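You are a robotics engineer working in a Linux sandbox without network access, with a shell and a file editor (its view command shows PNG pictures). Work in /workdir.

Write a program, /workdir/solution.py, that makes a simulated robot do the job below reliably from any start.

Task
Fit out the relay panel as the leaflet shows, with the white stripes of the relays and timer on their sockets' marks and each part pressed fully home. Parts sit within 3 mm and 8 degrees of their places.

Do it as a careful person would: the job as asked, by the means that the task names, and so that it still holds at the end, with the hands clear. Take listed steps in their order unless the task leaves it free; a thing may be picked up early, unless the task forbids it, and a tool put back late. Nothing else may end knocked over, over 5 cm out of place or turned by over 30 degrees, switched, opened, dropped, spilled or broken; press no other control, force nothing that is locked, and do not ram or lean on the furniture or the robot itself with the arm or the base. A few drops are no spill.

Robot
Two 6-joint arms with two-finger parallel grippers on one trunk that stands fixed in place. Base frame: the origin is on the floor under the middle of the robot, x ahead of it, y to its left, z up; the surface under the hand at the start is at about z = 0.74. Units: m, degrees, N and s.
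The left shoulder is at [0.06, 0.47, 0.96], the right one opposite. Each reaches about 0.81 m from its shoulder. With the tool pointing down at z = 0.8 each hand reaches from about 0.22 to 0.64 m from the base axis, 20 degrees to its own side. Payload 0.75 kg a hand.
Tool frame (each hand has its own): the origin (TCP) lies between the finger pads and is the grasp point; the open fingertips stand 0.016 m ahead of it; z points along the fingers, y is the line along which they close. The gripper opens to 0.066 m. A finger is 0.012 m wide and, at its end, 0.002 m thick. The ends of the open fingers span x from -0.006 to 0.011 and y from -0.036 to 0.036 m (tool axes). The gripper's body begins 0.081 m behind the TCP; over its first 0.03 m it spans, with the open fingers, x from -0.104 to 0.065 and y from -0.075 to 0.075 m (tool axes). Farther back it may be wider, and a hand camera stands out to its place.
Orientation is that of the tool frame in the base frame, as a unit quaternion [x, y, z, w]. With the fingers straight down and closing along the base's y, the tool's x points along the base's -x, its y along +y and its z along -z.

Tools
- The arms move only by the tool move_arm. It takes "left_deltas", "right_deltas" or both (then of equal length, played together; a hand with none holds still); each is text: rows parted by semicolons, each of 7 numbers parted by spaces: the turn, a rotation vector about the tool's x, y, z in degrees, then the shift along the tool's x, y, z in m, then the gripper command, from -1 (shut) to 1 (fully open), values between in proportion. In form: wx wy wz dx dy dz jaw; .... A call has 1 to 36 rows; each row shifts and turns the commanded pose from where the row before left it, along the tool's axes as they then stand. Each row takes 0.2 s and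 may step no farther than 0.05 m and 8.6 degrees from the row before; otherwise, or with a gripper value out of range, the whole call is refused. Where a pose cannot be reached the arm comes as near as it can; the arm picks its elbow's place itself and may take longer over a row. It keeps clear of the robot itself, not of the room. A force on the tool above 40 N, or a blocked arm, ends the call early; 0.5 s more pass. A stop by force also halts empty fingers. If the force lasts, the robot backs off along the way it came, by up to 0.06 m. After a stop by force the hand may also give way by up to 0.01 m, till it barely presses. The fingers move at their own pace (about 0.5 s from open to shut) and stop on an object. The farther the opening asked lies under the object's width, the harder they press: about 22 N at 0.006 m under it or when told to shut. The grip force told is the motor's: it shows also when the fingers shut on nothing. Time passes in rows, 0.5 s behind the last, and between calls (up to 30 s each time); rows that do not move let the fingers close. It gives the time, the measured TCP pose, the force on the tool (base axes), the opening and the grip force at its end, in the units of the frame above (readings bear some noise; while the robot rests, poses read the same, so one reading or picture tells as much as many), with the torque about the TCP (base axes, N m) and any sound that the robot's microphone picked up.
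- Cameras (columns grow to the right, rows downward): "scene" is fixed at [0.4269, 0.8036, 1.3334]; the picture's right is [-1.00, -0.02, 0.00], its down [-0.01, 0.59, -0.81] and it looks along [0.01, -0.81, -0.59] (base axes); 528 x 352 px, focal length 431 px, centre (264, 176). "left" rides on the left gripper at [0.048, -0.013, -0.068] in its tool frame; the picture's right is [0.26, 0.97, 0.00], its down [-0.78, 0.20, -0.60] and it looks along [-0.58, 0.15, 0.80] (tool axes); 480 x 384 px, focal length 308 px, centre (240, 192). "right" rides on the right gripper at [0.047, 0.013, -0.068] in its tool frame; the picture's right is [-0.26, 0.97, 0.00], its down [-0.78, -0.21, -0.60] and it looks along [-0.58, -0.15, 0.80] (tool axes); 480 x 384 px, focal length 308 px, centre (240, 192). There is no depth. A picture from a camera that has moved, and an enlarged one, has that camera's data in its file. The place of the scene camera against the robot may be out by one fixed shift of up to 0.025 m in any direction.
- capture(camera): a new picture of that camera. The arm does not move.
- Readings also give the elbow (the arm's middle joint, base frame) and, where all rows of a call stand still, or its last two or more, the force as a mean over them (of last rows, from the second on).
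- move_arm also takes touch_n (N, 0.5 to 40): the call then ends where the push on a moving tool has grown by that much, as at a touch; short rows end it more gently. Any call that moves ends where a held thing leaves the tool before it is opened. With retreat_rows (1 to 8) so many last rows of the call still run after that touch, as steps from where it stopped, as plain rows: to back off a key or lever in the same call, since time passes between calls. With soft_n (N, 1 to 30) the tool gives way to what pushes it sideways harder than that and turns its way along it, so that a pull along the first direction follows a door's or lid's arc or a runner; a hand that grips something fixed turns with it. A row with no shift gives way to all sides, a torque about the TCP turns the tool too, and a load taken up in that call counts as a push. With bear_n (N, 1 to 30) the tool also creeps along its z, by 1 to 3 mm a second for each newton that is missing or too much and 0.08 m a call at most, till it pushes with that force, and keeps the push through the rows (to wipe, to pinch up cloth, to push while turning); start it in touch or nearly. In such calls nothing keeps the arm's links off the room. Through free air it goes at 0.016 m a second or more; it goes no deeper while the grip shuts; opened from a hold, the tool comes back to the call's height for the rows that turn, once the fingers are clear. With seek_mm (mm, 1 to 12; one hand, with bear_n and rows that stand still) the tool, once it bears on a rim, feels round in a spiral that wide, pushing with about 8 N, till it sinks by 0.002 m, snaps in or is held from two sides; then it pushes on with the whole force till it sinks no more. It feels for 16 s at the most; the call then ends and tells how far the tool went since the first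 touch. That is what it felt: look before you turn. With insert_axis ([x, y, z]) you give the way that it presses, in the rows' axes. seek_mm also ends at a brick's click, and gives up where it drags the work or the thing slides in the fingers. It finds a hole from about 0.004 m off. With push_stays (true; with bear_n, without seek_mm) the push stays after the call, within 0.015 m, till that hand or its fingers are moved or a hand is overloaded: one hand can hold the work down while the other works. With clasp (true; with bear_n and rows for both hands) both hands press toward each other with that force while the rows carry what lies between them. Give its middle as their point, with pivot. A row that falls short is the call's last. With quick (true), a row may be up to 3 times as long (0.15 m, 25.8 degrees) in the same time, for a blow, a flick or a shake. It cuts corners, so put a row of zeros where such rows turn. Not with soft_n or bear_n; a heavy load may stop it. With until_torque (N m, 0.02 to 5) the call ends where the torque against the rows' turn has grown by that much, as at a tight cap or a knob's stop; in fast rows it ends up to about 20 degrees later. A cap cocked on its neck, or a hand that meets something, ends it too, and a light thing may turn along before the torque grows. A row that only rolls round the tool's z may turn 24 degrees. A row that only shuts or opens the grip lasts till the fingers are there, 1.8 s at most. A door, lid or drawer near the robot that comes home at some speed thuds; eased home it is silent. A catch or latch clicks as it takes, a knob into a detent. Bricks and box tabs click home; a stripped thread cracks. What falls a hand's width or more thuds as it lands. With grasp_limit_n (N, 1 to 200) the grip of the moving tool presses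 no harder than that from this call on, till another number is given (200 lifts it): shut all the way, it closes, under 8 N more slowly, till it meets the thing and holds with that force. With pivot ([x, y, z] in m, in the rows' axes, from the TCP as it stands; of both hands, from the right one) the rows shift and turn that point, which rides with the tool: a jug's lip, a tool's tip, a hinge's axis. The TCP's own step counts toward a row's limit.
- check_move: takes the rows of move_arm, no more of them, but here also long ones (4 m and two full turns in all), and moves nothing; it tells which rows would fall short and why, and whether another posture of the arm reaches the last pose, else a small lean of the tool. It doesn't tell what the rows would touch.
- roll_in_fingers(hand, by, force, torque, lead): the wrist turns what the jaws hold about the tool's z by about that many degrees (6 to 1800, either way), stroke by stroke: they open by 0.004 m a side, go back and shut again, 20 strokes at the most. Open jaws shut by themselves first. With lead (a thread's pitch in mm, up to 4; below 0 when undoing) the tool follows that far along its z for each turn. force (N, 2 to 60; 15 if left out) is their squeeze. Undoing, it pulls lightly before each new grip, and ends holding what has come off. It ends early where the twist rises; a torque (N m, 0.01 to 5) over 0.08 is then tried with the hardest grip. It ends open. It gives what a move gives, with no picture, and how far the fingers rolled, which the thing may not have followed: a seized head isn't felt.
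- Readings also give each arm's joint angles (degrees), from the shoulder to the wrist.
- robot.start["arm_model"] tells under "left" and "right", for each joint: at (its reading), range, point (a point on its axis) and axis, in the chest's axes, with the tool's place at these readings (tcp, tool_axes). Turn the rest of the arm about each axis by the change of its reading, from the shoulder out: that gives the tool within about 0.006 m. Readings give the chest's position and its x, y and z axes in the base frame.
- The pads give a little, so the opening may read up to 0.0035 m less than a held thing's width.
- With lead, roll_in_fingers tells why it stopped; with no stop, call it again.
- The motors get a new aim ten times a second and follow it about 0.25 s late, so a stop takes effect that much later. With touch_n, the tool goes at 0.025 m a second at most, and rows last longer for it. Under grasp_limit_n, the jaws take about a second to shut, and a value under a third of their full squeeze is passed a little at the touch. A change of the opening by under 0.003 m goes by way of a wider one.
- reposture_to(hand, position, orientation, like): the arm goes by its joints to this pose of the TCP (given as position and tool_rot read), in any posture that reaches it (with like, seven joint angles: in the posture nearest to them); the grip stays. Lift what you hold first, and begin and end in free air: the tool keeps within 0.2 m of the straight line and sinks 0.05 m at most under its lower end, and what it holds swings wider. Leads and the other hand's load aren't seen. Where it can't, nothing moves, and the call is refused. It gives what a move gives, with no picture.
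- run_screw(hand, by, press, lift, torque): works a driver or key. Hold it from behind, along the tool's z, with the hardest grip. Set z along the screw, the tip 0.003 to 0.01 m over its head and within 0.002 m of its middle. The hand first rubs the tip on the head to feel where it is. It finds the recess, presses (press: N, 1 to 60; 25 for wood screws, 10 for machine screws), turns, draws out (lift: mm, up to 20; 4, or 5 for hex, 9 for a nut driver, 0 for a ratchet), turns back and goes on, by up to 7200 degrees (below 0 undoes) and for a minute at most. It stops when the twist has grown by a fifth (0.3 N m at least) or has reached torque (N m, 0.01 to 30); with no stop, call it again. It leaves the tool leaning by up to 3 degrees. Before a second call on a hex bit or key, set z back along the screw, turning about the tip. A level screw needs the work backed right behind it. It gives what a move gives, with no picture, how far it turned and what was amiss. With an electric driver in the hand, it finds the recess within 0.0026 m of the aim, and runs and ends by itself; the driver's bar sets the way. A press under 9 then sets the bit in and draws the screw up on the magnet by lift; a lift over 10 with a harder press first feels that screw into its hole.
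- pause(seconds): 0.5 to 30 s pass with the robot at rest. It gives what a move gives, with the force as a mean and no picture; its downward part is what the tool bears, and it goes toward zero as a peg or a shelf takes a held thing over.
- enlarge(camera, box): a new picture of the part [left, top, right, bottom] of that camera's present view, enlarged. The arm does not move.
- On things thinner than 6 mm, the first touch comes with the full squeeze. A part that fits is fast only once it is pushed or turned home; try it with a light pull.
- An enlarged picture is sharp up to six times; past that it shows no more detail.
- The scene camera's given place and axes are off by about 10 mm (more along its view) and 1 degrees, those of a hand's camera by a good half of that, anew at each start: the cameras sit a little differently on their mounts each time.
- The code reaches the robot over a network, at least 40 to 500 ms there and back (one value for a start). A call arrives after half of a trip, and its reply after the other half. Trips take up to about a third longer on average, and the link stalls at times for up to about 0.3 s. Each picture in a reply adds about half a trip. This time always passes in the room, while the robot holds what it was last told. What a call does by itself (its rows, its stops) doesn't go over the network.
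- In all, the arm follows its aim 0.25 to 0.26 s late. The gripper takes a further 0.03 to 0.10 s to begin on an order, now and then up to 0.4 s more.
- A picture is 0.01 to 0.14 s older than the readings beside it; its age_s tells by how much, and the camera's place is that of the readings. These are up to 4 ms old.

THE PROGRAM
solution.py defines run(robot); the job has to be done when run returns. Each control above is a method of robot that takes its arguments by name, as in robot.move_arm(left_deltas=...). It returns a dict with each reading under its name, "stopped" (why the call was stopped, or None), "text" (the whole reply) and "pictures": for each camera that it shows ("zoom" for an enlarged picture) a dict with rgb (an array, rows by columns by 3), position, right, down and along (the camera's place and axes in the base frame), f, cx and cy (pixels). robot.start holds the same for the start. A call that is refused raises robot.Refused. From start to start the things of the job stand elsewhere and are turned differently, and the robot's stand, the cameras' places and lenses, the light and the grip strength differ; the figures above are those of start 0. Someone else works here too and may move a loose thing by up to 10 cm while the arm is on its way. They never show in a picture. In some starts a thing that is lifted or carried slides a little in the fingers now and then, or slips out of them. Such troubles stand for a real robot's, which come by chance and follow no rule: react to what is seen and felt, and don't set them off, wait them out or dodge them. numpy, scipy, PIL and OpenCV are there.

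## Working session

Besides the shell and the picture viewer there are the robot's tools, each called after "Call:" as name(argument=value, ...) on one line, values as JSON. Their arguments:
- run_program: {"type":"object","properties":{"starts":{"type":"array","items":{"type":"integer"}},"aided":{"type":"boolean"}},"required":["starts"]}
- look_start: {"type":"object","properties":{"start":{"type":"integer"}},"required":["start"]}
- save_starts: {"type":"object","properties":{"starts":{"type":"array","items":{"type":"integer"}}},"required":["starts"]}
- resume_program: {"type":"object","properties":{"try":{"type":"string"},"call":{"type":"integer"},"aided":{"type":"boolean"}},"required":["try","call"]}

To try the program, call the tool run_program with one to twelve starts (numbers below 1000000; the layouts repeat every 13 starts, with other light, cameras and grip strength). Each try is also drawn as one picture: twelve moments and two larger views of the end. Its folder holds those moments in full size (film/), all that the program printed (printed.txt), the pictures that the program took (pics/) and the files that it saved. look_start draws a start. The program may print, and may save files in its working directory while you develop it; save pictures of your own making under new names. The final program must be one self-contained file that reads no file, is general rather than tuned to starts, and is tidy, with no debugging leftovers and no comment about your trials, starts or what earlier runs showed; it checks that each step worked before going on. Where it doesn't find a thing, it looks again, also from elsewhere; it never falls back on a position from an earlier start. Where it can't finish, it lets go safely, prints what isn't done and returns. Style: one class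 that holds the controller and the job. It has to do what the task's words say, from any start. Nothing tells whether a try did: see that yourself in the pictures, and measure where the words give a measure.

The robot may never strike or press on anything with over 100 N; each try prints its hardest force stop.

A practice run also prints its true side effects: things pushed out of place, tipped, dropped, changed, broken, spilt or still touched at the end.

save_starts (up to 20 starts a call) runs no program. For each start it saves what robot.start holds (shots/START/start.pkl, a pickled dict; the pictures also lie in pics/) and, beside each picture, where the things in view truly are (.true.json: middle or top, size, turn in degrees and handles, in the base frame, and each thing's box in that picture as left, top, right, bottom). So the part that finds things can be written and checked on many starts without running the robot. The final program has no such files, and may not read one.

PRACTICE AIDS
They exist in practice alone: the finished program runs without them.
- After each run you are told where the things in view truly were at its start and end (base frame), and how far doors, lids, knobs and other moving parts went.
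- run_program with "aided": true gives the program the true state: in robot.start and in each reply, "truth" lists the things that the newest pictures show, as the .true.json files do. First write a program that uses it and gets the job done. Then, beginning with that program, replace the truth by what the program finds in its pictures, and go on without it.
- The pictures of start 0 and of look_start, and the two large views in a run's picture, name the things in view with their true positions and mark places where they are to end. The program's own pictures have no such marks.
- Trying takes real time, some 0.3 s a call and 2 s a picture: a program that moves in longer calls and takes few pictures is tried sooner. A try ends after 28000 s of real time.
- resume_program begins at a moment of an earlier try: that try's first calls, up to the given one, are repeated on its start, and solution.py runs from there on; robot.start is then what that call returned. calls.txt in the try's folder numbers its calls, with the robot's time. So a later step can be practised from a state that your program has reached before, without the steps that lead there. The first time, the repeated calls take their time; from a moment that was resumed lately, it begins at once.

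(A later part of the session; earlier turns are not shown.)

```bash
cd /workdir && cat src/c_vision.py
```

```text
# ---------------------------------------------------------------- pictures

LOOK_DOWN = np.diag([1.0, -1.0, -1.0])
DIRECTIONS = 8


def camera_of(picture):
    left, _, right = np.linalg.svd(np.array([picture["right"], picture["down"], picture["along"]]).T)
    return pose(left @ right, picture["position"])


def make_view(picture, camera):
    """A picture with its camera's pose; `free` marks the pixels that show the room."""
    rgb = np.ascontiguousarray(picture["rgb"], np.uint8)
    return {"rgb": rgb, "camera": camera, "f": picture["f"], "free": np.ones(rgb.shape[:2], np.uint8),
            "centre": np.array([picture["cx"], picture["cy"]]) - 0.5, "burnt": (rgb.max(2) >= 248).mean() > 0.2,
            "balance": np.ones(3, np.float32)}


def lens(view):
    return np.array([[view["f"], 0, view["centre"][0]], [0, view["f"], view["centre"][1]], [0, 0, 1]])


def project(view, seen):
    """Pixels of points given in the camera's frame."""
    return seen[..., :2] / np.maximum(seen[..., 2:], 1e-3) * view["f"] + view["centre"]


def pixels(view, points):
    return project(view, apply(inverse(view["camera"]), points))


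def lookup(image, at):
    """The image's values at the pixels; zero outside it."""
    column, row = np.moveaxis(np.rint(at).astype(int), -1, 0)
    rows, columns = image.shape[:2]
    values = image[row.clip(0, rows - 1), column.clip(0, columns - 1)]
    values[(row < 0) | (row >= rows) | (column < 0) | (column >= columns)] = 0
    return values


def without(view, things, grow):
    """The view with these solids, each lot at its pose, left out; `grow` is a margin in millimetres."""
    free = view["free"].copy()
    for solids, frame in things:
        for rings, _ in solids:
            seen = apply(inverse(view["camera"]) @ frame, rings.reshape(-1, 3))
            if seen[:, 2].max() > 0.02:
                hull = cv2.convexHull(np.rint(project(view, seen).clip(-3e4, 3e4)).astype(np.int32))
                cv2.fillConvexPoly(free, hull, 0)
                cv2.polylines(free, [hull], True, 0, 1 + int(2 * grow * MM * view["f"] / seen[:, 2].max()))
    return {**view, "free": free}


def rectify(view, site, half, pixel):
    """The view as if its camera looked straight down, cut to a square round the site."""
    count = int(half / pixel)
    eye = view["camera"][:3, 3]
    seen = LOOK_DOWN @ (site - eye)
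    out = {**view, "camera": pose(LOOK_DOWN, eye), "f": seen[2] / pixel, "centre": count - seen[:2] / pixel}
    warp = lens(out) @ LOOK_DOWN @ view["camera"][:3, :3] @ np.linalg.inv(lens(view))
    smooth = cv2.GaussianBlur(view["rgb"], (0, 0), 0.4 * pixel * view["f"] / norm(seen))
    out["rgb"] = cv2.warpPerspective(smooth, warp, (2 * count + 1,) * 2, borderMode=cv2.BORDER_REPLICATE)
    out["free"] = cv2.warpPerspective(view["free"], warp, (2 * count + 1,) * 2, flags=cv2.INTER_NEAREST)
    return out


def ramp(value, low, high):
    return np.clip((value - low) / (high - low), 0, 1)


def colour_classes(rgb):
    hsv = cv2.cvtColor(rgb.reshape(-1, 1, 3).astype(np.float32), cv2.COLOR_RGB2HSV).reshape(rgb.shape)
    hue, depth, light = np.moveaxis(hsv, -1, 0)
    depth = depth * light / (light + 12)

    def tint(middle, width, pale, deep):
        return ramp(np.abs((hue - middle + 180) % 360 - 180), width + 6, width) * ramp(depth, pale, deep)

    mat = tint(158, 24, 0.07, 0.12) * ramp(depth, 0.46, 0.38) * ramp(light, 30, 50)
    plain = ramp(depth, 0.3, 0.18) * (1 - mat)
    return {"red": tint(357, 11, 0.2, 0.35), "orange": tint(21, 8, 0.35, 0.6), "yellow": tint(50, 7, 0.35, 0.5),
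            "green": tint(138, 16, 0.33, 0.45), "blue": tint(221, 11, 0.2, 0.35), "mat": mat,
            "wood": tint(37, 13, 0.13, 0.2), "brass": tint(45, 12, 0.2, 0.35), "clear": 0.5 * (1 - mat),
            "black": ramp(light, 140, 80) * ramp(depth * light, 35, 22) * (1 - mat),
            "white": plain * ramp(light, 100, 190), "grey": plain * ramp(light, 40, 65), "steel": 0.8 * plain}


@functools.cache
def burnt_classes():
    """Tables of the colour classes for a burnt-out picture, where a full channel may stand for a far brighter one."""
    tables = colour_classes(np.moveaxis(np.mgrid[4:384:8, 4:384:8, 4:384:8], 0, -1))
    for axis in range(3):
        tables = {name: np.maximum.reduceat(table, range(32), axis) for name, table in tables.items()}
    return tables


def likeness(view, rgb):
    """How much each of these pixels of the view looks like each of the colours that the models name, from 0 to 1."""
    like = colour_classes(rgb * view["balance"])
    full = (rgb.max(-1) >= 248) & (view["burnt"] | (rgb.min(-1) < 228))
    index = tuple(rgb[full].T // 8)
    for name, table in burnt_classes().items():
        like[name][full] = table[index]
    return like


def edge_maps(view):
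    """For each direction, how surely an edge of that direction runs near each pixel."""
    image = view["rgb"].astype(np.float32)
    dx, dy = (cv2.Sobel(image, -1, *order, scale=0.125) for order in ((1, 0), (0, 1)))
    xx, yy, xy = (dx * dx).sum(2), (dy * dy).sum(2), (dx * dy).sum(2)
    contrast = (xx + yy) / (image.mean(2) + 40) ** 2
    strength = contrast / (contrast + 0.1 ** 2) * np.minimum(contrast / cv2.dilate(contrast + 1e-9, None) * 1.5, 1)
    angle = np.arctan2(2 * xy, xx - yy)
    maps = [strength * ramp(np.cos(angle - 2 * np.pi * k / DIRECTIONS), 0.5, 0.95) for k in range(DIRECTIONS)]
    maps = np.array([cv2.GaussianBlur(cv2.dilate(one, None), (0, 0), 0.9) for one in maps])
    return maps - cv2.blur(maps.mean(0), (9, 9)) - 0.1


def search(model, frames, views, site, reach, pixel, stride=2):
    """Tries each of the poses at every level shift up to `reach`; gives the scores and the best shifted poses."""
    span = norm(apply(frames, model["corners"][::3]) - site).max()
    steps = np.arange(-int(reach / pixel / stride), int(reach / pixel / stride) + 1) * stride
    across, down = (grid.ravel() for grid in np.meshgrid(steps, steps))
    names, colours = np.unique(model["colours"], return_inverse=True)
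    total = np.zeros((len(frames), len(across)), np.float32)
    for view in views:
        view = rectify(view, site, reach + 1.4 * span, pixel)
        like, size = likeness(view, view["rgb"]), len(view["rgb"])
        cues = (np.concatenate([edge_maps(view), [like[name] - 0.35 for name in names]]) * view["free"]).ravel()
        to_camera = inverse(view["camera"]) @ frames
        eyes = inverse(to_camera)[:, None, :3, 3]
        at = project(view, apply(to_camera, model["points"]))
        run = project(view, apply(to_camera, model["points"] + pixel * model["tangents"])) - at
        direction = np.rint(np.arctan2(run[..., 0], -run[..., 1]) / np.pi * DIRECTIONS).astype(int) % DIRECTIONS
        facing = (unit(eyes - model["spots"]) * model["spot_normals"]).sum(-1).clip(0)
        weights = np.hstack([outlined(model, eyes) * norm(run).clip(0, 1), facing]).astype(np.float32)
        channel = np.hstack([direction, np.broadcast_to(DIRECTIONS + colours, facing.shape)])
        at = np.hstack([at, project(view, apply(to_camera, model["spots"]))])
        at = np.rint(at).astype(int).clip(steps[-1], size - 1 - steps[-1])
        index = (channel * size + at[..., 1]) * size + at[..., 0]
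        for score, weight, place in zip(total, weights, index):
            score += weight[weight > 0] @ cues[place[weight > 0, None] + down * size + across]
    best = total.argmax(1)
    return total.max(1), shift(across[best] * pixel, -down[best] * pixel) @ frames


def find_edges(model, frame, view, reach):
    """For each visible point on the model's edges, the three strongest picture edges across it."""
    to_camera = inverse(view["camera"]) @ frame
    index = visible_edges(model, inverse(to_camera)[:3, 3])
    seen = apply(to_camera, model["points"][index])
    at = project(view, seen)
    run = project(view, seen + model["tangents"][index] @ to_camera[:3, :3].T * 1e-4) - at
    keep = (seen[:, 2] > 0.02) & (lookup(view["free"], at) > 0) & (norm(run) * seen[:, 2] > 0.25e-4 * view["f"])
    if not keep.any():
        return None
    index, at, run = index[keep], at[keep], unit(run[keep])
    normal = run[:, ::-1] * [1, -1]
    steps = np.arange(-reach - 1.5, reach + 1.6, 0.5)
    line = (at[:, None] + steps[:, None] * normal[:, None]).astype(np.float32)
    profile = sum(cv2.remap(view["rgb"], line + (k * run[:, None]).astype(np.float32), None, cv2.INTER_LINEAR,
                            borderMode=cv2.BORDER_REPLICATE).astype(np.float32) for k in (-1.5, -0.5, 0.5, 1.5))
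    profile = cv2.GaussianBlur(profile / 4, (5, 1), 1.0)
    slope = norm(profile[:, 2:] - profile[:, :-2])
    before, here, after = slope[:, :-2], slope[:, 1:-1], slope[:, 2:]
    contrast = np.where((here > before) & (here >= after), here / (profile[:, 2:-2].mean(2) + 40), 0)
    place = steps[2:-2] + 0.25 * (after - before) / np.maximum(2 * here - before - after, 1e-6)
    order = np.argsort(-contrast, 1)[:, :3]
    contrast, place = np.take_along_axis(contrast, order, 1), np.take_along_axis(place, order, 1).clip(-99, 99)
    return {"index": index, "normal": normal, "level": (at * normal).sum(1)[:, None] + place,
            "weight": contrast ** 2 / (contrast ** 2 + 0.1 ** 2) * np.sqrt(contrast / (contrast[:, :1] + 1e-9))}


def misfit(model, frame, view, edges, blur):
    """How far each edge point is off in pixels, its weight, and how a nudge of the model moves it."""
    to_camera, points, normal = inverse(view["camera"]) @ frame, model["points"][edges["index"]], edges["normal"]
    seen = apply(to_camera, points)
    off = edges["level"] - (project(view, seen) * normal).sum(1)[:, None]
    weight = edges["weight"] * np.exp(-0.5 * (off / blur) ** 2)
    support = weight.sum(1)
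    rate = np.c_[normal, -(normal * seen[:, :2]).sum(1) / seen[:, 2]] * view["f"] / seen[:, 2:] @ to_camera[:3, :3]
    return (weight * off).sum(1) / (support + 1e-12), support / (support + 0.15), np.c_[rate, np.cross(points, rate)]


def refine(model, frame, views, blurs, prior, anchor=None):
    """Fits the model's edges to the views, from coarse to fine; `blurs` are in millimetres.

    Gives the pose, the information that the views hold on it, and the share of the edges that were found.
    """
    anchor = frame if anchor is None else anchor
    for blur in blurs:
        widths = [max(blur * MM * view["f"] / norm(view["camera"][:3, 3] - frame[:3, 3]), 0.6) for view in views]
        found = [find_edges(model, frame, view, 2.5 * width) for view, width in zip(views, widths)]
        for _ in range(4):
            information, pull, weights = np.zeros((6, 6)), -prior @ offset(anchor, frame), [np.zeros(3)]
            for view, edges, width in zip(views, found, widths):
                if edges:
                    off, weight, rate = misfit(model, frame, view, edges, width)
                    information += rate.T * weight @ rate / width ** 2
                    pull += rate.T @ (weight * off) / width ** 2
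                    weights.append(weight)
            frame = frame @ nudge(np.linalg.solve(information + prior, pull))
    return frame, information, np.concatenate(weights).mean()


def find_mount(view, opening):
    """Where a hand's camera truly sits on its tool, from the outline of the open fingers."""
    model = make_model(finger_solids(opening)[:2], 0.7)
    model["crease"][:] = False
    model["normals"][:, model["points"][:, 2] < -0.022] = 0
    index = visible_edges(model, view["camera"][:3, 3])
    points, outward = model["points"][index], unit(model["normals"].sum(0)[index]) * 0.8 * MM
    light = ramp(cv2.GaussianBlur(view["rgb"].max(2).astype(np.float32), (0, 0), 1.0), 30, 100)
    moves = np.stack(np.meshgrid(*[np.linspace(-22, 22, 41) * MM] * 3), -1).reshape(41, -1, 1, 3)
    contrast = np.array([(lookup(light, pixels(view, (points + outward)[::3] + move))
                          - lookup(light, pixels(view, (points - outward)[::3] + move))).sum(1) for move in moves])
    start = pose(at=moves.reshape(-1, 3)[contrast.argmax()])
    fingers, _, support = refine(model, start, [view], (1, 0.5, 0.25, 0.2), stiffness(5, 0.4), np.eye(4))
    return inverse(fingers) @ view["camera"], support


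def balance_of(views, panel):
    """The gains that take the colour cast out of a camera, judged by the mat round the panel."""
    mat = apply(panel, np.array([(x, y, 0) for x in (-0.13, -0.11, 0.11, 0.13) for y in np.arange(-0.25, 0.15, 0.01)]))
    colours = np.concatenate([lookup(view["rgb"] * view["free"][..., None], pixels(view, mat)) for view in views])
    colours = colours[(colours.min(1) > 40) & (colours.max(1) < 248)]
    return np.float32([0.84, 1, 0.945] / np.median(colours / colours[:, 1:2], 0) if len(colours) > 30 else [1, 1, 1])
```

```bash
cd /workdir && cat src/e_find.py; cat dev/x_base.py dev/sm.sh dev/lg.sh dev/rep.py dev/build.py dev/t_plan.py
```

```text
# ---------------------------------------------------------------- finding the parts

LEVELS = np.array([1, 7, 13, 20, 28, 37, 48, 62, 80, 105, 140, 190, 270]) * MM
COARSE = 2
SIGNS = ("red", "green", "blue", "yellow", "orange", "grey", "black", "thing")
BENCH_EDGE = 0.23


@functools.cache
def ground_plan(step=1):
    return np.moveaxis(np.mgrid[:MAP_SIZE[0]:step, :MAP_SIZE[1]:step], 0, -1) * CELL + MAP_CORNER


def cast_votes(views):
    """For points over the bench: the share of the views that show each colour there, and how many views do."""
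    plan = ground_plan(COARSE)
    votes = np.zeros((len(LEVELS), *plan.shape[:2], len(SIGNS) + 1), np.uint16)
    for view in views:
        rgb = cv2.GaussianBlur(view["rgb"], (0, 0), 1.0)
        like = likeness(view, rgb)
        busy = cv2.morphologyEx(rgb, cv2.MORPH_GRADIENT, np.ones((5, 5))).max(2) / (rgb.max(2) + 40.0)
        like["thing"] = 1 - (like["mat"] + like["wood"] * (1 - like["yellow"]) * (1 - like["orange"])) * ramp(
            busy, 0.24, 0.12)
        layers = np.dstack([like[name] for name in SIGNS] + [view["free"]]) * view["free"][..., None] * 100
        layers = [np.ascontiguousarray(three, np.uint8) for three in np.dsplit(layers, 3)]
        for level, tally in zip(LEVELS, votes):
            to_bench = np.array([[0, CELL * COARSE, MAP_CORNER[0]], [CELL * COARSE, 0, MAP_CORNER[1]],
                                 [0, 0, TABLE + level], [0, 0, 1]])
            if view["camera"][2, 3] > TABLE + level + 0.02:
                warp = lens(view) @ inverse(view["camera"])[:3] @ to_bench
                tally += np.dstack([cv2.warpPerspective(three, warp, plan.shape[1::-1], flags=cv2.WARP_INVERSE_MAP)
                                    for three in layers])
    seen = votes[..., -1] / np.float32(100)
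    return {name: votes[..., k] / (100 * seen + 1e-3) for k, name in enumerate(SIGNS)}, seen


def clutter_of(views, things, known):
    """Map of how high other things than the known ones may stand, where no bare bench was seen.

    The tall things, the leaflets, lean away from the robot, and nothing stands close before the robot.
    """
    shares, seen = cast_votes([without(view, things, 5) for view in views])
    strange = padded(np.where(ground_plan()[..., 0] > BENCH_EDGE, known, 0), 0.04)[::COARSE, ::COARSE] < TABLE + MM
    filled = np.cumprod(np.where(seen < 2, strange & (shares["thing"] + (seen < 1) > 0.75), shares["thing"] > 0.8), 0)
    heights = np.r_[0, LEVELS[1:], LEVELS[-1]].astype(np.float32)[filled.sum(0)]
    heights[ground_plan(COARSE)[..., 0] < np.where(seen[0] < 3, 0.34, BENCH_EDGE + 0.02)] = 0
    heights = cv2.morphologyEx(heights, cv2.MORPH_CLOSE, np.ones((3, 3)))
    heights = cv2.morphologyEx(heights, cv2.MORPH_OPEN, cv2.getStructuringElement(cv2.MORPH_ELLIPSE, (7, 7)))
    heights *= cv2.dilate(heights, np.ones((7, 7))) > 0.015
    for before, row, x in zip(heights, heights[1:], ground_plan(COARSE)[:, 0, 0]):
        sloping = np.minimum(np.maximum(before, 0.04) + 1.8 * CELL * COARSE, LEVELS[-1])
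        row[:] = np.where((x > 0.68) & (before > 0.02), sloping, np.minimum(row, sloping))
    return TABLE + cv2.resize(heights, MAP_SIZE[::-1], interpolation=cv2.INTER_NEAREST)


def sites_of(shares, seen, fixed):
    """For each colour, places where something stands that is neither fixed nor large; the likeliest first."""
    plan, low = ground_plan(COARSE), LEVELS < 0.07
    large = cv2.blur(np.where(seen[0] < 1, 1, shares["thing"][0]), (21, 21)) > 0.8
    large = cv2.dilate(large.astype(np.uint8), np.ones((11, 11))) & (padded(fixed, 0.05)[::COARSE, ::COARSE] <= TABLE)
    above = TABLE + LEVELS[low, None, None] > padded(fixed, 0.006)[::COARSE, ::COARSE] + 0.005
    weight = above * (large == 0) * (plan[..., 0] > BENCH_EDGE) * seen[low] / (seen[low] + 1) * (seen[low] > 1.5)
    sites = {}
    for name, share in shares.items():
        share = share[low] * shares["thing"][low]
        share = weight * np.array([cv2.GaussianBlur(one, (0, 0), 1.2) - 0.6 * cv2.blur(one, (25, 25)) for one in share])
        most = share.max(0)
        peaks = np.argwhere((most == cv2.dilate(most, np.ones((13, 13)))) & (most > 0.14))
        sites[name] = [np.r_[plan[row, column], TABLE + LEVELS[share[:, row, column].argmax()]]
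                       for row, column in sorted(peaks, key=lambda cell: -most[tuple(cell)])[:40]]
    return sites


def attitudes(kind, leaning):
    """The ways in which a part may rest on a level surface, or else lean on something."""
    shape, quarters = kind["shape"], turn("z", np.arange(0, 360 if kind["colour"] == "grey" else 180, 90))
    if shape == "fuse":
        ways = turn("y", np.array([-30, -15, 15, 30, 90] if leaning else [0]))
    elif leaning:
        ways = combined(turn("y", np.array([-120, -105, -90, -75, -60, -42, -20, 20, 42, 60, 75, 90, 105, 120])),
                        turn("z", np.arange(0, 90 if shape == "relay" else 180, 22.5)))
    else:
        ways = np.concatenate([quarters[::2], turn("y", [180]), combined(turn("y", np.array([-90, 90])), quarters)])
    return combined(turn("z", np.arange(0, 180, 12)), ways, pose(at=-kind["middle"]))


def lowest(kind, frames):
    return apply(frames, kind["fine"]["corners"])[..., 2].min(-1)


def best_views(views, site, count):
    """The views that show a place nearest, most fully and from different sides."""
    around = site + 0.03 * turn("z", np.arange(0, 360, 45))[:, :3, 0]
    eyes = np.array([view["camera"][:3, 3] - site for view in views])
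    shown = np.array([lookup(view["free"], pixels(view, around)).mean() for view in views])
    worth = (shown > 0.5) * shown ** 2 * unit(eyes)[:, 2] * np.minimum([v["f"] for v in views] / norm(eyes), 1500)
    chosen = []
    while len(chosen) < count and worth.max() > 100:
        best = worth.argmax()
        chosen.append(views[best])
        worth = worth * (0.6 + 0.4 * ramp(norm(unit(eyes) - unit(eyes[best])), 0, 0.5))
        worth[best] = 0
    return chosen


def stripe_evidence(frame, views):
    """For each quarter turn of a relay, how much the views speak for its white mark and stripe being there."""
    spots = np.array([(-12.5, 0, 51)] + [(-16.8, 0, z) for z in (2.5, 12, 22, 32, 42)]) * MM
    normals = np.array([(0, 0, 4.0)] + [(-1, 0, 0)] * 5)
    spots = (spots[:, None] + np.array([-9, -6.5, -1.2, 1.2, 6.5, 9])[:, None] * [0, MM, 0]).reshape(-1, 3)
    frames, evidence = frame @ turn("z", np.arange(0, 360, 90)), np.zeros(4)
    for view in views:
        at = pixels(view, apply(frames, spots)).reshape(4, -1, 3, 2, 2)
        left, middle, right = np.moveaxis(lookup(view["rgb"], at).min(-1).mean(-1), -1, 0)
        eyes = apply(inverse(frames), view["camera"][None, :3, 3])
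        sharpness = (unit(eyes) * unit(normals)).sum(-1) * view["f"] / norm(eyes)
        weight = ramp(sharpness, 150, 900) * ramp((unit(eyes) * unit(normals)).sum(-1), 0.2, 0.45) * norm(normals)
        contrast = (middle - np.maximum(left, right)) / (middle + 30)
        evidence += (weight * lookup(view["free"], at).min((-1, -2)) * (contrast.clip(0, 0.25) - 0.07)).sum(1)
    return evidence


def grade(kind, frame, views):
    """How well the views show the part at this pose: colours and edges, each from 0 to about 1."""
    model, marks = kind["fine"], []
    for view in views:
        index, weight, like = surface_seen(model, frame, view)
        width = max(0.6 * MM * view["f"] / norm(view["camera"][:3, 3] - frame[:3, 3]), 0.6)
        edges = find_edges(kind["rough"], frame, view, 2.5 * width)
        if edges and weight.mean() > 0.4:
            groups = [weight * (model["colours"][index] == name) for name in like]
            shares = [group @ like[name] / (group.sum() + 1e-9) for name, group in zip(like, groups)]
            colour = np.exp(np.average(np.log(np.add(shares, 0.1)), weights=np.sum(groups, 1) ** 0.7))
            marks.append((colour, misfit(kind["rough"], frame, view, edges, width)[1].mean()))
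    return np.mean(marks, 0) if marks else np.zeros(2)


def examine(kind, site, views, fixed, leaning, reach=0.022):
    """The best fit of a part of this kind near a site."""
    views = best_views(views, site, 5)
    if not views:
        return {"grade": 0, "outline": 0}
    ways = attitudes(kind, leaning)
    low, high = np.percentile(fixed[norm(ground_plan() - site[:2]) < 0.03], [0, 55 if leaning else 80])
    floors = np.linspace(low, high, min(int((high - low) / 0.006 + 1.5), 2 if leaning else 4))
    frames = combined(shift(*site[:2], floors), shift(z=-lowest(kind, ways)) @ ways)
    scores, frames = search(kind["rough"], frames, views[:4], np.r_[site[:2], floors[0] + 0.02], reach, 0.0018)
    fits, starts = [], []
    for frame in frames[np.argsort(-scores)[:40]]:
        middle = apply(frame, kind["middle"][None])[0]
        if len(fits) < 3 and all(norm(middle - at) + 0.02 * norm(frame[:3, 2] - axis) > 0.006 for at, axis in starts):
            starts.append((middle, frame[:3, 2]))
            fits.append(fit_part({"kind": kind, "pose": frame}, views, fixed))
    return max(fits, key=lambda fit: fit["grade"])


def rested(kind, frame, fixed):
    """The pose put right where the part can only be flat on the bench, and how firmly a fit should keep to it."""
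    model = kind["fine"]
    ups = unit(frame[2:3, :3] * [0, 1, 1]) if kind["shape"] == "fuse" else np.vstack([np.eye(3), -np.eye(3)])
    up = frame[:3, :3] @ ups[np.argmax(ups @ frame[2, :3])]
    middle = apply(frame, kind["middle"][None])[0]
    under = lookup(fixed, cells(middle + 1.1 * (apply(frame, model["points"]) - middle)))
    if up[2] < 0.9 or under.max() > TABLE + MM:
        return frame, stiffness(3, 3)
    flat = pose(spin(unit(np.cross(up, UP)) * np.arccos(min(up[2], 1))), middle) @ pose(at=-middle) @ frame
    axes = carried(pose(flat[:3, :3]))
    return shift(z=TABLE - lowest(kind, flat)) @ flat, axes.T @ stiffness((3, 3, 0.4), (0.3, 0.3, 5)) @ axes


def fit_part(part, views, fixed):
    """The part as the views show it near its pose, with a grade from 0 to about 1."""
    kind = part["kind"]
    frame = refine(kind["rough"], part["pose"], views, (2.5, 1.5, 0.8), stiffness(3, 5))[0]
    frame, prior = rested(kind, frame, fixed)
    frame = refine(kind["rough"], frame, views, (1.5, 0.8), prior)[0]
    views = [centred(view, kind, frame) for view in views]
    part = with_stripe({**part, "pose": refine(kind["rough"], frame, views, (1.2, 0.6), prior)[0]}, views)
    frame = refine(kind["fine"], part["pose"], views, (0.6, 0.3), rested(kind, part["pose"], fixed)[1])[0]
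    colour, edges = grade(kind, frame, views)
    body = kind["rough"]["points"][kind["rough"]["points"][:, 2] > -MM]
    gap = np.sort(headroom(fixed, frame @ pose(at=body), np.zeros((1, 3))))
    sunk, afloat = -gap[len(gap) // 8], headroom(fixed, frame, kind["fine"]["points"])
    likely = ramp(sunk, 0.012, 0.004) * ramp(afloat, 0.014, 0.005)
    return {**part, "pose": frame, "grade": 2 * colour * (edges - 0.2) * likely, "outline": edges * likely}


def overlap(a, b):
    """Whether two parts would take up the same room."""
    def inside(one, other):
        points = apply(inverse(other["pose"]) @ one["pose"], one["kind"]["rough"]["spots"])
        return np.any([(points @ normals.T < levels + 2 * MM).all(1)
                       for normals, levels, *_ in other["kind"]["rough"]["hulls"]], 0).mean()

    return max(inside(a, b), inside(b, a)) > 0.25


def centred(view, kind, frame):
    """The view with its camera shifted by the few millimetres that make it agree best with a part's pose."""
    found = search(kind["rough"], frame[None], [view], apply(frame, kind["middle"][None])[0], 0.004, MM, 1)[1][0]
    return {**view, "camera": frame @ inverse(found) @ view["camera"]}


def with_stripe(part, views):
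    """The part, turned if it is a relay so that its stripe is where these views and earlier ones speak for."""
    if part["kind"]["shape"] != "relay":
        return part
    evidence = 0.6 * part.get("stripe", 0) + stripe_evidence(part["pose"], views)
    return {**part, "pose": part["pose"] @ turn("z", 90 * evidence.argmax()),
            "stripe": np.roll(evidence, -evidence.argmax())}


def guesses(kinds, sites, views, fixed, known, leaning, own, any_colour):
    """Fits of these kinds at so many unexplained sites of their own colour and of any colour; the best first."""
    fits = []
    for kind in kinds:
        first, second = ([site for site in sites[name] if all(
            norm((site - middle_of(part))[:2]) > 0.02 for part in known)] for name in (kind["colour"], "thing"))
        fits += [examine(kind, site, views, fixed, leaning) for site in first[:own] + second[:any_colour]]
    return sorted((fit for fit in fits if fit["grade"] > 0.25), key=lambda fit: -fit["grade"])


def spotted(part, view):
    """The part's pose, shifted across the line of sight to where this view shows it, and how well it does."""
    kind, axes = part["kind"], carried(pose((inverse(view["camera"]) @ part["pose"])[:3, :3]))
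    prior = axes.T @ stiffness((3, 3, 0.05), (0.03, 0.03, 0.3)) @ axes
    frame = refine(kind["rough"], part["pose"], [view], (3, 2, 1.2, 0.6), prior)[0]
    return frame, refine(kind["rough"], frame, [view], (0.8, 0.6), stiffness(0.3, 0.5))[2]


def off_seat(part, seated):
    """How far a part is from a seat: sideways, upward and in degrees."""
    miss, shape = middle_of(part) - middle_of(seated), part["kind"]["shape"]
    along, _, upright = (part["pose"][:3, :3] * seated["pose"][:3, :3]).sum(0)
    level = min(along if shape == "relay" else abs(along), 1 if shape == "fuse" else upright, 1)
    return norm(miss[:2]), miss[2], np.degrees(np.arccos(max(level, -1)))


def entered(part, seated):
    """Whether a part stands in this seat so that pressing will take it home."""
    aside, height, degrees = off_seat(part, seated)
    return part["kind"] is seated["kind"] and aside < 0.005 and degrees < 14 and height < 0.0095


def fit_in_seat(seated, views):
    """The part as the views show it if it stands straight in this seat, with only its height in doubt."""
    kind, prior = seated["kind"], stiffness((0.1, 0.1, 3), 0.3)
    fits = [refine(kind["fine"], shift(z=lift * MM) @ seated["pose"], views, (0.8, 0.5, 0.3), prior) for lift in (0, 2, 5)]
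    part = with_stripe({"kind": kind, "pose": max(fits, key=lambda fit: fit[2])[0]}, views)
    colour, edges = grade(kind, part["pose"], views)
    return {**part, "grade": 2 * colour * (edges - 0.2), "outline": edges}


def kind_by_colour(part, views, parts):
    """The kind, of the part's shape, whose colour the views show; parts that stand in front of it are left out."""
    kind, site = part["kind"], middle_of(part)
    shares = {other["colour"]: 0 for other, _ in steps_of_job() if other["shape"] == kind["shape"]}
    model, total = kind_of(kind["shape"], "blue")["fine"], 0
    for view in views:
        eye = view["camera"][:3, 3]
        view = without(view, bodies([one for one in parts if norm(middle_of(one) - eye) < norm(site - eye)]), 1)
        index, weight, like = surface_seen(model, part["pose"], view)
        weight = weight * (model["colours"][index] == "blue")
        shares, total = {name: share + weight @ like[name] for name, share in shares.items()}, total + weight.sum()
    shares[kind["colour"]] = 2 * shares[kind["colour"]] + 0.04 * total + 0.1
    return kind_of(kind["shape"], max(shares, key=shares.get))


def surface_seen(model, frame, view):
    """The model's spots that face the camera, how much of each the view shows, and what colours they look like."""
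    eye = (inverse(frame) @ view["camera"])[:3, 3]
    facing = (unit(eye - model["spots"]) * model["spot_normals"]).sum(1)
    index = np.flatnonzero(facing > 0.1)
    index = index[~hidden(model, eye, model["spots"][index])]
    at = pixels(view, apply(frame, model["spots"][index]))
    return index, facing[index] * lookup(view["free"], at) / facing[index].mean(), likeness(view, lookup(view["rgb"], at))


def best_fit(guess, kinds, views, fixed, known):
    """The part that best explains close views of a guessed one: that one, or else one of these kinds near it."""
    site, first = middle_of(guess), fit_part(guess, views, fixed)
    best = {**first, "grade": first["grade"] + 0.04}
    for leaning in (False, True):
        doubtful = best["grade"] < 0.8 or best["outline"] < 0.77
        for kind in kinds:
            if doubtful or (kind is guess["kind"] and not leaning):
                fit = examine(kind, site, views, fixed, leaning, 0.025)
                if fit["grade"] > best["grade"] and not any(overlap(fit, part) for part in known):
                    best = fit
    kind = kind_by_colour(best, views, known)
    if kind is best["kind"]:
        return best
    fits = [fit_part({**best, "kind": kind}, views, fixed)]
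    fits += [examine(kind, middle_of(best), views, fixed, leaning) for leaning in (False, True)]
    best = max(fits, key=lambda fit: fit["grade"])
    return {**best, "grade": 0} if any(overlap(best, part) for part in known) else best
import pickle,time,traceback
cv2.setNumThreads(1)
np.set_printoptions(precision=1,suppress=True,linewidth=200)
U=np.array([1e3]*3+[57.3]*3)
def kind_named(n):
    if 'timer' in n: return kind_of('relay','grey')
    if 'fuse cover' in n: return kind_of('cover','grey')
    for s in('fuse','plug','relay'):
        if n.endswith(s): return kind_of(s,n.split()[0])
def nm(kd): return kd['colour'][:3]+kd['shape'][0].upper()
class Dev(PanelFitter):
    def __init__(s,robot):
        s.logf=open('log.txt','w');s.df=open('data.pkl','wb');s.n=0;s.now=[];s.calls=0;s.t0=time.time()
        class R:
            def __getattr__(_,n):
                f=getattr(robot,n)
                if n in('start','Refused'): return f
                def g(**k):
                    s.calls+=1;r=f(**k)
                    if n in('capture','enlarge'): t=r.get('truth') or [];s.now=t['things'] if isinstance(t,dict) else t
                    if r.get('heard'): s.note('heard',r['heard'])
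                    return r
                return g
        super().__init__(R())
    def note(s,*w):
        if str(w[0]).startswith('===='): w=(*w[:-1],w[-1]*1e3,'call',s.calls,'cpu %.0f real %.0f'%(time.process_time(),time.time()-s.t0))
        print('%.0f'%s.reading['time'],*['%.2f'%x if isinstance(x,(float,np.floating)) else ' '.join(str(x).split()) for x in w],file=s.logf,flush=True)
        if s.reading['time']>LIMIT and str(w[0]).startswith('===='): raise SystemError('time')
    def save(s,*x): pickle.dump(x,s.df);s.df.flush()
    def look(s,*a,**k):
        v=super().look(*a,**k);v['n']=s.n;s.n+=1
        s.save('view',{**v,'truth':s.now,'t':s.reading['time'],'rgb':cv2.imencode('.png',v['rgb'])[1].ravel(),'free':cv2.imencode('.png',v['free'])[1].ravel()});return v
    def find_panel(s):
        V=super().find_panel();s.save('cal',s.panel,[(v['camera'],v['balance']) for v in V],s.errors,s.mounts,s.sightings);return V
    def seen(s,what,f,V,g,fits=None):
        P=s.panel;d=P[:3,3]-[round((P[0,3]-.03)/.05)*.05+.03,round((P[1,3]-.01)/.05)*.05+.01,.74]
        c=[t for t in s.now if kind_named(t['name']) is f['kind']];o=''
        if c: t=min(c,key=lambda t:norm(t['centre']+d-middle_of(f)));o=('err',(middle_of(f)-t['centre']-d)*1e3,'tilt',t['tilt'],int(np.degrees(np.arccos(f['pose'][2,2].clip(-1,1)))),'yaw',t['yaw'],int(np.degrees(np.arctan2(-f['pose'][1,1],-f['pose'][0,1]))))
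        s.note(what,[v['n'] for v in V],nm(f['kind']),'g',f['grade'],'o',f['outline'],*(('from',nm(g['kind']),g['grade'],fits[0]['grade'],len(fits)) if fits else ()),'moved',(middle_of(f)-middle_of(g))*1e3,int(norm(offset(g['pose'],f['pose'])[3:])*57.3),*o,f.get('stripe',''))
        s.save('fit',what,[(v['n'],v['camera']) for v in V],f['kind']['shape'],f['kind']['colour'],f['pose'],(g['kind']['shape'],g['kind']['colour'],g['pose']))
    def step(s,to_do,attempt):
        s.save('state',s.reading['time'],len(to_do),[{**p,'kind':(p['kind']['shape'],p['kind']['colour'])} for p in s.parts],s.clutter[::2,::2].astype(np.float16))
        try: return super().step(to_do,attempt)
        except RuntimeError as e: s.note('OUTER MISHAP',e);raise
    def play(s,h,o,**k):
        a=s.aim[h];r=super().play(h,o,**k);s.save('move',h,np.array([a,*o]),s.read_pose(h),s.tool(h),s.reading[h+'_wrist_force'],s.reading['time'],s.opening(h))
        if not r: s.note('stop' if k else 'STOPPED',str(s.reading['stopped'])[:110],[l for l in s.reading['text'].split('\n') if 'short' in l])
        return r
LIMIT=3500
def run(robot):
    s=Dev(robot)
    try: s.fit_out()
    except Exception: s.note([l for l in traceback.format_exc().splitlines() if 'File' in l][-4:],traceback.format_exc().splitlines()[-1])
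    s.note('END cpu %.0f real %.0f'%(time.process_time(),time.time()-s.t0),'home',sum(bool(p.get('home')) for p in s.parts))
#!/bin/bash
# short summary of runs
for r in "$@"; do grep -e "====" -e MISHAP -e STOPPED -e END -e "File " -e " seek " -e "off seat" -e "set down" -e "heard [^s]" -e " drag " /workdir/runs/$r/log.txt | python3 -c "
import sys,re
o='## $r:'
for l in sys.stdin:
    w=l.split()
    if '====' in l: o+=' | %s %s%s %s%s'%(w[0],w[3][:3],w[4][0].upper(),w[6][0],w[5].split('.')[0])
    elif ' seek ' in l: o+=' '+w[2][0]
    elif 'off seat' in l: o+=' h%.1f'%float(w[4])+('' if w[6]=='True' else '?')
    elif 'set down' in l: o+=' dn'
    else: o+=' <'+re.sub('stopped in |hand out of reach, approached as far as the arm can: ','',l.strip())[:75]+'>'
print(o)"; done
#!/bin/bash
# lg.sh RUN from to [width]
grep -v -e " settle " -e aligned -e "^[0-9]* sight" -e " dest " -e "heard snap" -e " stop stopped in row . (.* hand): it sank" /workdir/runs/$1/log.txt | awk -v a=$2 -v b=$3 '$1>=a && $1<=b' | cut -c1-${4:-170}
"""replace(file, name, text): swaps a top-level def or a method by name"""
import re
def put(p,text):
    p='/workdir/src/'+p;s=open(p).read()
    ind=re.match(r'\n*( *)',text).group(1)
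    for chunk in re.split(r'\n+(?=%sdef )'%ind,text.strip('\n')):
        name=re.match(r' *def (\w+)',chunk).group(1)
        m=re.search(r'^%sdef %s\(.*?(?=\n+%s[^ \n]|\n*\Z)'%(ind,name,' {0,%d}'%len(ind)),s,re.S|re.M)
        s=s[:m.start()]+chunk+s[m.end():] if m else s.rstrip('\n')+('\n\n' if ind else '\n\n\n')+chunk+'\n'
    open(p,'w').write(s)
def sub(p,*pairs):
    p='/workdir/src/'+p if '/' not in p else p;s=open(p).read()
    for a,b in zip(pairs[::2],pairs[1::2]):
        assert a in s,a
        s=s.replace(a,b)
    open(p,'w').write(s)
import glob,sys
s=''.join(open(f).read() for f in sorted(glob.glob('/workdir/src/*.py')))
open('/workdir/dev/lib.py','w').write(s)
if sys.argv[1:]: s="import os; os.environ['OPENBLAS_NUM_THREADS']='1'\n"+s
for f in sys.argv[1:]: s+='\n\n'+open(f).read()
open('/workdir/solution.py','w').write(s)
from u import *
tl=lambda T:np.degrees(np.arccos(-T[2,2]))
for k in sys.argv[1:]:
    P,parts=pickle.load(open(f'sv/{k}.parts','rb'));parts=[dict(kind=kind_of(a,b),pose=c) for a,b,c in parts];fx=raise_map(np.full(MAP_SIZE,TABLE,np.float32),STATION,P);print('==',k,int(k)%13,P[:2,3],end=' ');t0=time.time()
    for p in parts: p['pose']=rested(p['kind'],p['pose'],fx)[0]
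    todo=[dict(kind=a,pose=P@b,home=True) for a,b in steps_of_job()];n=0
    while todo and n<40:
        n+=1;m=next_move(todo,parts,fx,P);p=m['part']
        if m['cost']==np.inf: print(nm(p['kind']),'FAIL',end=' | ');p.update(todo.pop(0));continue
        F=m['rests'];c=effort(m['hand'],m['margins'],F@m['grasp'],m['width']+PLAY)+m['onward'];to=F[c.argmin()];w='hole' if lowest(p['kind'],to)>TABLE+.001 else 'stand' if to[2,2]>.9 else 'lie'
        if m['seated']:
            S=alike(p['kind'],m['seated']['pose']);d=effort(m['hand'],m['margins'],S@m['grasp'],m['width']+RELEASE)
            if d.min()<c.min(): w='';to=S[d.argmin()]
        print('%s%s %s %.1f %.0f>%.0f %s'%(nm(p['kind']),'*'*(not m['seated']),m['hand'][0],m['cost'],tl(m['tool']),tl(to@m['grasp']),w),end='| ')
        p['pose']=to;p['moves']=p.get('moves',0)+1
        if not w: p.update(todo.pop(0))
    print('%.0fs'%(time.time()-t0),n)
```

```bash
cd /workdir && cat dev/t_views.py; dev/sm.sh 027_start65; grep -n "MOVE blue plug" runs/027_start65/log.txt
```

```text
"""RUN cols size n...: views with their fits (size 0 = whole picture)"""
exec(open('/workdir/dev/u.py').read())
ims=[];L=[];size=int(sys.argv[3]);D=rd(sys.argv[1])
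for a in sys.argv[4:]:
    if '_' in a: D=rd(a);continue
    n=int(a);v=unpack(D['view'][n]);it=[]
    for w,V,s,c,T,g in D['fit']:
        for k,cam in V:
            if k==n: v['camera']=cam;it=[(kind_of(s,c)['rough' if size else 'fine'],T)];m=middle_of(dict(kind=kind_of(s,c),pose=T))
    ims.append(draw(crop(v,m,.045,size) if size and it else v,it));L.append(n)
sheet(ims,int(sys.argv[2]),labels=L)
## 027_start65: | 371 greR l6 dn | 432 greF r4 dn | 477 greF l0 T h-0.1 | 539 greF r6 dn | 594 greF l0 T h0.1 | 647 redF r4 dn | 696 redF l0 T h0.2 | 742 greC l0 T h0.4 | 804 greC r3 dn | 852 greC l0 T h0.5 | 912 greC r3 dn | 969 greC l0 T h0.6 | 1030 redP l1 F h0.4 | 1094 yelP r0 F h0.1 | 1153 bluP l0 F F F | 1321 bluP l1 T h0.6 | 1390 blaP l7 F | 1456 blaP l1 T h0.3 | 1533 bluR l0 T h-0.0 | 1603 oraR l1 F h0.6 | 1671 bluR l5 F | 1729 bluR l2 T h-0.3 | 1803 greR r1 F h-0.6 <1879 END cpu 134 real 1920 home 14>
400:1153 ==== MOVE blue plug 0.99 left [621.7 394.5 759. ] call 560 cpu 96 real 1285
483:1321 ==== MOVE blue plug 1.09 left [615.7 361.6 762.3] call 642 cpu 103 real 1484
```

```bash
cd /workdir && dev/lg.sh 027_start65 1153 1392 200
```

```text
1153 in seat [147, 148] yelP g 0.95 o 0.81 moved [0.3 0.1 0.1] 179 err [-0.7 -0.2 -1.1] tilt 0 0 yaw 90.00 -90 
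1153 off seat 0.31 0.13 0.33 True
1153 ==== MOVE blue plug 0.99 left [621.7 394.5 759. ] call 560 cpu 96 real 1285
1158 hover [149] bluP g 1.13 o 0.79 moved [-0.1 -1. 1.3] 0 err [ 3.3 -0.9 1.4] tilt 0 0 yaw -160.00 19 
1166 shut 29.80 31.00 [ 0.4 -1.3 0.9] 32.80
1182 measure [150, 151] bluP g 1.13 o 0.75 moved [ 0.7 -0.6 -0.1] 1 err [ 0.2 -0. -0.8] tilt 1 1 yaw -90.00 -89 
1186 measure [152, 153] bluP g 1.13 o 0.64 moved [ 0.3 0.3 -0.5] 4 err [-0.2 0.6 -0.4] tilt 1 4 yaw -91.00 -89 
1191 pre [-1.2 -2.2 14.7 -0.1 -1.2 0.2]
1201 seek False [-1.5 0.3 6.3 -2.3 -2.9 1.2]
1201 measure [154, 155] bluP g 1.13 o 0.47 moved [-1.2 -1.4 -1.6] 26 err [-1.1 -1.5 -2.6] tilt 7 23 yaw -90.00 -90 
1214 measure [156, 157] bluP g 1.13 o 0.75 moved [1. 0.6 1.4] 27 err [ 1.7 -1. -0.5] tilt 30 26 yaw -179.00 179 
1229 measure [158, 159] bluP g 1.13 o 0.74 moved [0.7 0. 0.2] 3 err [ 0.2 0.3 -0.8] tilt 3 3 yaw -89.00 -89 
1232 measure [160, 161] bluP g 1.13 o 0.65 moved [-0. 0. -0.2] 5 err [-0.6 -0.2 -0.8] tilt 1 5 yaw -90.00 -88 
1235 pre [-0.2 0.3 17.2 -0.5 -1.2 -0.3]
1242 seek False [-0.6 -0.1 5.7 -1.1 -1.1 2. ]
1242 measure [162, 163] bluP g 1.13 o 0.46 moved [-3.5 -1.3 8.7] 20 err [-3.3 -0.9 8.1] tilt 5 19 yaw -90.00 -82 
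1258 measure [164, 165] bluP g 1.13 o 0.74 moved [ 6. -2.5 -6.4] 21 err [-1.3 1. -0.1] tilt 25 19 yaw -128.00 -128 
1262 measure [166, 167] bluP g 1.13 o 0.69 moved [0.7 0.5 0.1] 2 err [-0.9 1.7 -0.1] tilt 4 2 yaw -150.00 -151 
1274 measure [168, 169] bluP g 1.13 o 0.63 moved [-1.8 2. -0.9] 2 err [2.3 0.2 0.3] tilt 2 2 yaw -179.00 -179 
1278 measure [170, 171] bluP g 1.13 o 0.73 moved [ 0.5 -0.9 -0.6] 4 err [ 2.7 -0.9 -0.3] tilt 4 4 yaw -180.00 179 
1281 pre [-0.6 -0.3 17.7 -0.4 1.4 -0.1]
1300 stop None []
1300 seek False [-0.7 -1.3 1.2 1. 0.3 1.7]
1300 measure [172, 173] bluP g 1.13 o 0.57 moved [0.2 0.7 0.8] 5 err [ 2. -0.2 -0.5] tilt 1 4 yaw -178.00 178 
1321 inspect [174, 175] bluP g 0.95 o 0.77 moved [ 0.4 -0.6 -0.2] 5 err [ 3.4 -0.8 0.3] tilt 0 0 yaw -178.00 -178 
1321 ==== MOVE blue plug 1.09 left [615.7 361.6 762.3] call 642 cpu 103 real 1484
1327 hover [176] bluP g 0.95 o 0.75 moved [ 0.3 -0.4 0.7] 0 err [ 3.6 -1.2 1. ] tilt 0 0 yaw -178.00 -178 
1335 shut 29.80 31.00 [1.1 0.4 0.3] 33.00
1345 measure [177, 178] bluP g 0.95 o 0.75 moved [ 0.5 -0.7 -0.3] 1 err [-0.2 -0.4 -0.6] tilt 1 1 yaw -90.00 -89 
1348 measure [179, 180] bluP g 0.95 o 0.67 moved [-0.2 0.1 0.3] 0 err [-0. -0.2 -0.6] tilt 1 0 yaw -91.00 -90 
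1348 pre [-0.8 -0.7 23.7 -0.3 -0.3 -0.2]
1353 seek True [ 0.6 -0.2 0.6 -0.5 -0.4 0.1]
1354 push 4.00 [ 0. -0.] -0.00 [3.9, -5.9, 1.1] False
1355 push 9.00 [-0.1 0.1] 0.01 [3.0, -2.9, -0.8] False
1356 push 14.00 [-0.1 0.3] 0.15 [3.3, -1.1, 0.9] False
1357 push 19.00 [-0.1 0.4] 0.23 [-1.5, 2.8, 3.8] False
1358 push 24.00 [0.1 0.3] 0.24 [1.3, -1.1, 7.1] False
1359 push 29.00 [0.1 0.4] 0.23 [1.3, 1.1, 8.6] False
1360 push 34.00 [0. 0.5] 0.33 [0.5, 1.2, 10.8] False
1361 push 39.00 [0.1 0.5] 0.31 [1.0, 1.3, 14.2] False
1362 push 44.00 [0.2 0.5] 0.29 [5.4, -6.7, 16.8] False
1362 push 49.00 [-0. 0.5] 0.21 [2.0, -0.2, 17.1] False
1364 push 54.00 [-0. 0.5] 0.29 [6.6, -7.6, 24.1] False
1390 in seat [181, 182] bluP g 1.03 o 0.81 moved [0.5 0. 0.7] 1 err [-0.2 0.6 -0.7] tilt 1 1 yaw -90.00 -90 
1390 off seat 0.11 0.58 1.21 True
1390 ==== MOVE black plug 7.55 left [678.8 124.6 758.7] call 682 cpu 105 real 1543
```

```bash
cd /workdir && awk '$1>=1180 && $1<=1243' runs/027_start65/log.txt | cut -c1-150; cd dev && python3 t_views.py 027_start65 4 300 152 153 154 155 162 163 172 173
```

```text
1182 aligned 150 0.75 [ 0.4 0.1 -0.1 -0.1 -0.3 -0.1]
1182 aligned 151 0.70 [-0.4 1. 0.3 0.2 0.1 0.2]
1182 measure [150, 151] bluP g 1.13 o 0.75 moved [ 0.7 -0.6 -0.1] 1 err [ 0.2 -0. -0.8] tilt 1 1 yaw -90.00 -89 
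1182 dest -0.91 True
1184 settle [-0.9 3.7 0. ] 2.37 [0. 0.1 0.1]
1186 settle [-0.7 3.5 0. ] -1.48 [-0.2 0.3 0. ]
1186 settle [0.8 0.8 0. ] -2.19 [-0.4 0.2 -0. ]
1186 aligned 152 0.70 [ 0.4 0.2 0.1 -0. -0.3 -0.1]
1186 aligned 153 0.65 [ 0.1 0.6 0. 0.1 -0. 0.2]
1186 measure [152, 153] bluP g 1.13 o 0.64 moved [ 0.3 0.3 -0.5] 4 err [-0.2 0.6 -0.4] tilt 1 4 yaw -91.00 -89 
1186 settle [0.8 1.1 0. ] -2.63 [ 0.1 4.9 -1. ]
1188 settle [1.6 0.9 0. ] -7.52 [-1.1 -2.7 1.2]
1189 settle [1.7 1. 0. ] -7.64 [-0.3 -1.3 -0.1]
1190 settle [1.7 0.9 0. ] -7.54 [-0.3 -1.3 -0.1]
1191 pre [-1.2 -2.2 14.7 -0.1 -1.2 0.2]
1201 stop stopped in row 3 (left hand): it sank and bears again, or is held from two sides; the commanded pose is now th []
1201 seek False [-1.5 0.3 6.3 -2.3 -2.9 1.2]
1201 aligned 154 0.63 [ 0.4 0.2 -0.1 -0.1 -0.1 -0.2]
1201 aligned 155 0.65 [ 0.5 0.7 0.1 0.1 -0. 0.1]
1201 measure [154, 155] bluP g 1.13 o 0.47 moved [-1.2 -1.4 -1.6] 26 err [-1.1 -1.5 -2.6] tilt 7 23 yaw -90.00 -90 
1204 dest 6.79 False
1214 aligned 156 0.71 [ 0.2 -0.9 1.8 -0.2 0.2 -0.1]
1214 aligned 157 0.83 [-0.4 -0. -0.9 0.2 0.2 0.1]
1214 measure [156, 157] bluP g 1.13 o 0.75 moved [1. 0.6 1.4] 27 err [ 1.7 -1. -0.5] tilt 30 26 yaw -179.00 179 
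1214 dest 3.60 True
1214 dest 3.60 True
1229 aligned 158 0.74 [ 0.3 0.3 0.1 -0.1 -0.2 -0.1]
1229 aligned 159 0.70 [-0.4 -0. 0.7 0.2 0.2 0.1]
1229 measure [158, 159] bluP g 1.13 o 0.74 moved [0.7 0. 0.2] 3 err [ 0.2 0.3 -0.8] tilt 3 3 yaw -89.00 -89 
1229 dest 2.14 True
1231 settle [-1.4 -2.1 0. ] 4.24 [ 0.2 0.3 -0.1]
1232 settle [-0.3 -0.7 0. ] 0.13 [ 0.2 0.2 -0.2]
1232 aligned 160 0.69 [ 0.4 0.2 0.2 -0.1 -0.3 -0.1]
1232 aligned 161 0.69 [-0.6 -0.1 0.2 0.3 0.3 0.1]
1232 measure [160, 161] bluP g 1.13 o 0.65 moved [-0. 0. -0.2] 5 err [-0.6 -0.2 -0.8] tilt 1 5 yaw -90.00 -88 
1232 settle [-0.7 -0.6 0. ] -0.02 [-1.1 5.3 -1.8]
1233 settle [0.6 1.8 0. ] -7.54 [ 0.3 -2.9 1.9]
1234 settle [-2.7 1.7 0. ] -7.98 [ 0.3 -1.1 0. ]
1235 settle [-0.2 0.3 0. ] -5.30 [ 0.6 -1.2 0.1]
1235 pre [-0.2 0.3 17.2 -0.5 -1.2 -0.3]
1242 stop stopped in row 3 (left hand): it sank and bears again, or is held from two sides; the commanded pose is now th []
1242 seek False [-0.6 -0.1 5.7 -1.1 -1.1 2. ]
1242 aligned 162 0.64 [ 0.4 0.3 0.1 -0.1 -0.2 -0. ]
1242 aligned 163 0.69 [-0.6 0.1 0.5 0.4 0.2 0.1]
1242 measure [162, 163] bluP g 1.13 o 0.46 moved [-3.5 -1.3 8.7] 20 err [-3.3 -0.9 8.1] tilt 5 19 yaw -90.00 -82 
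```

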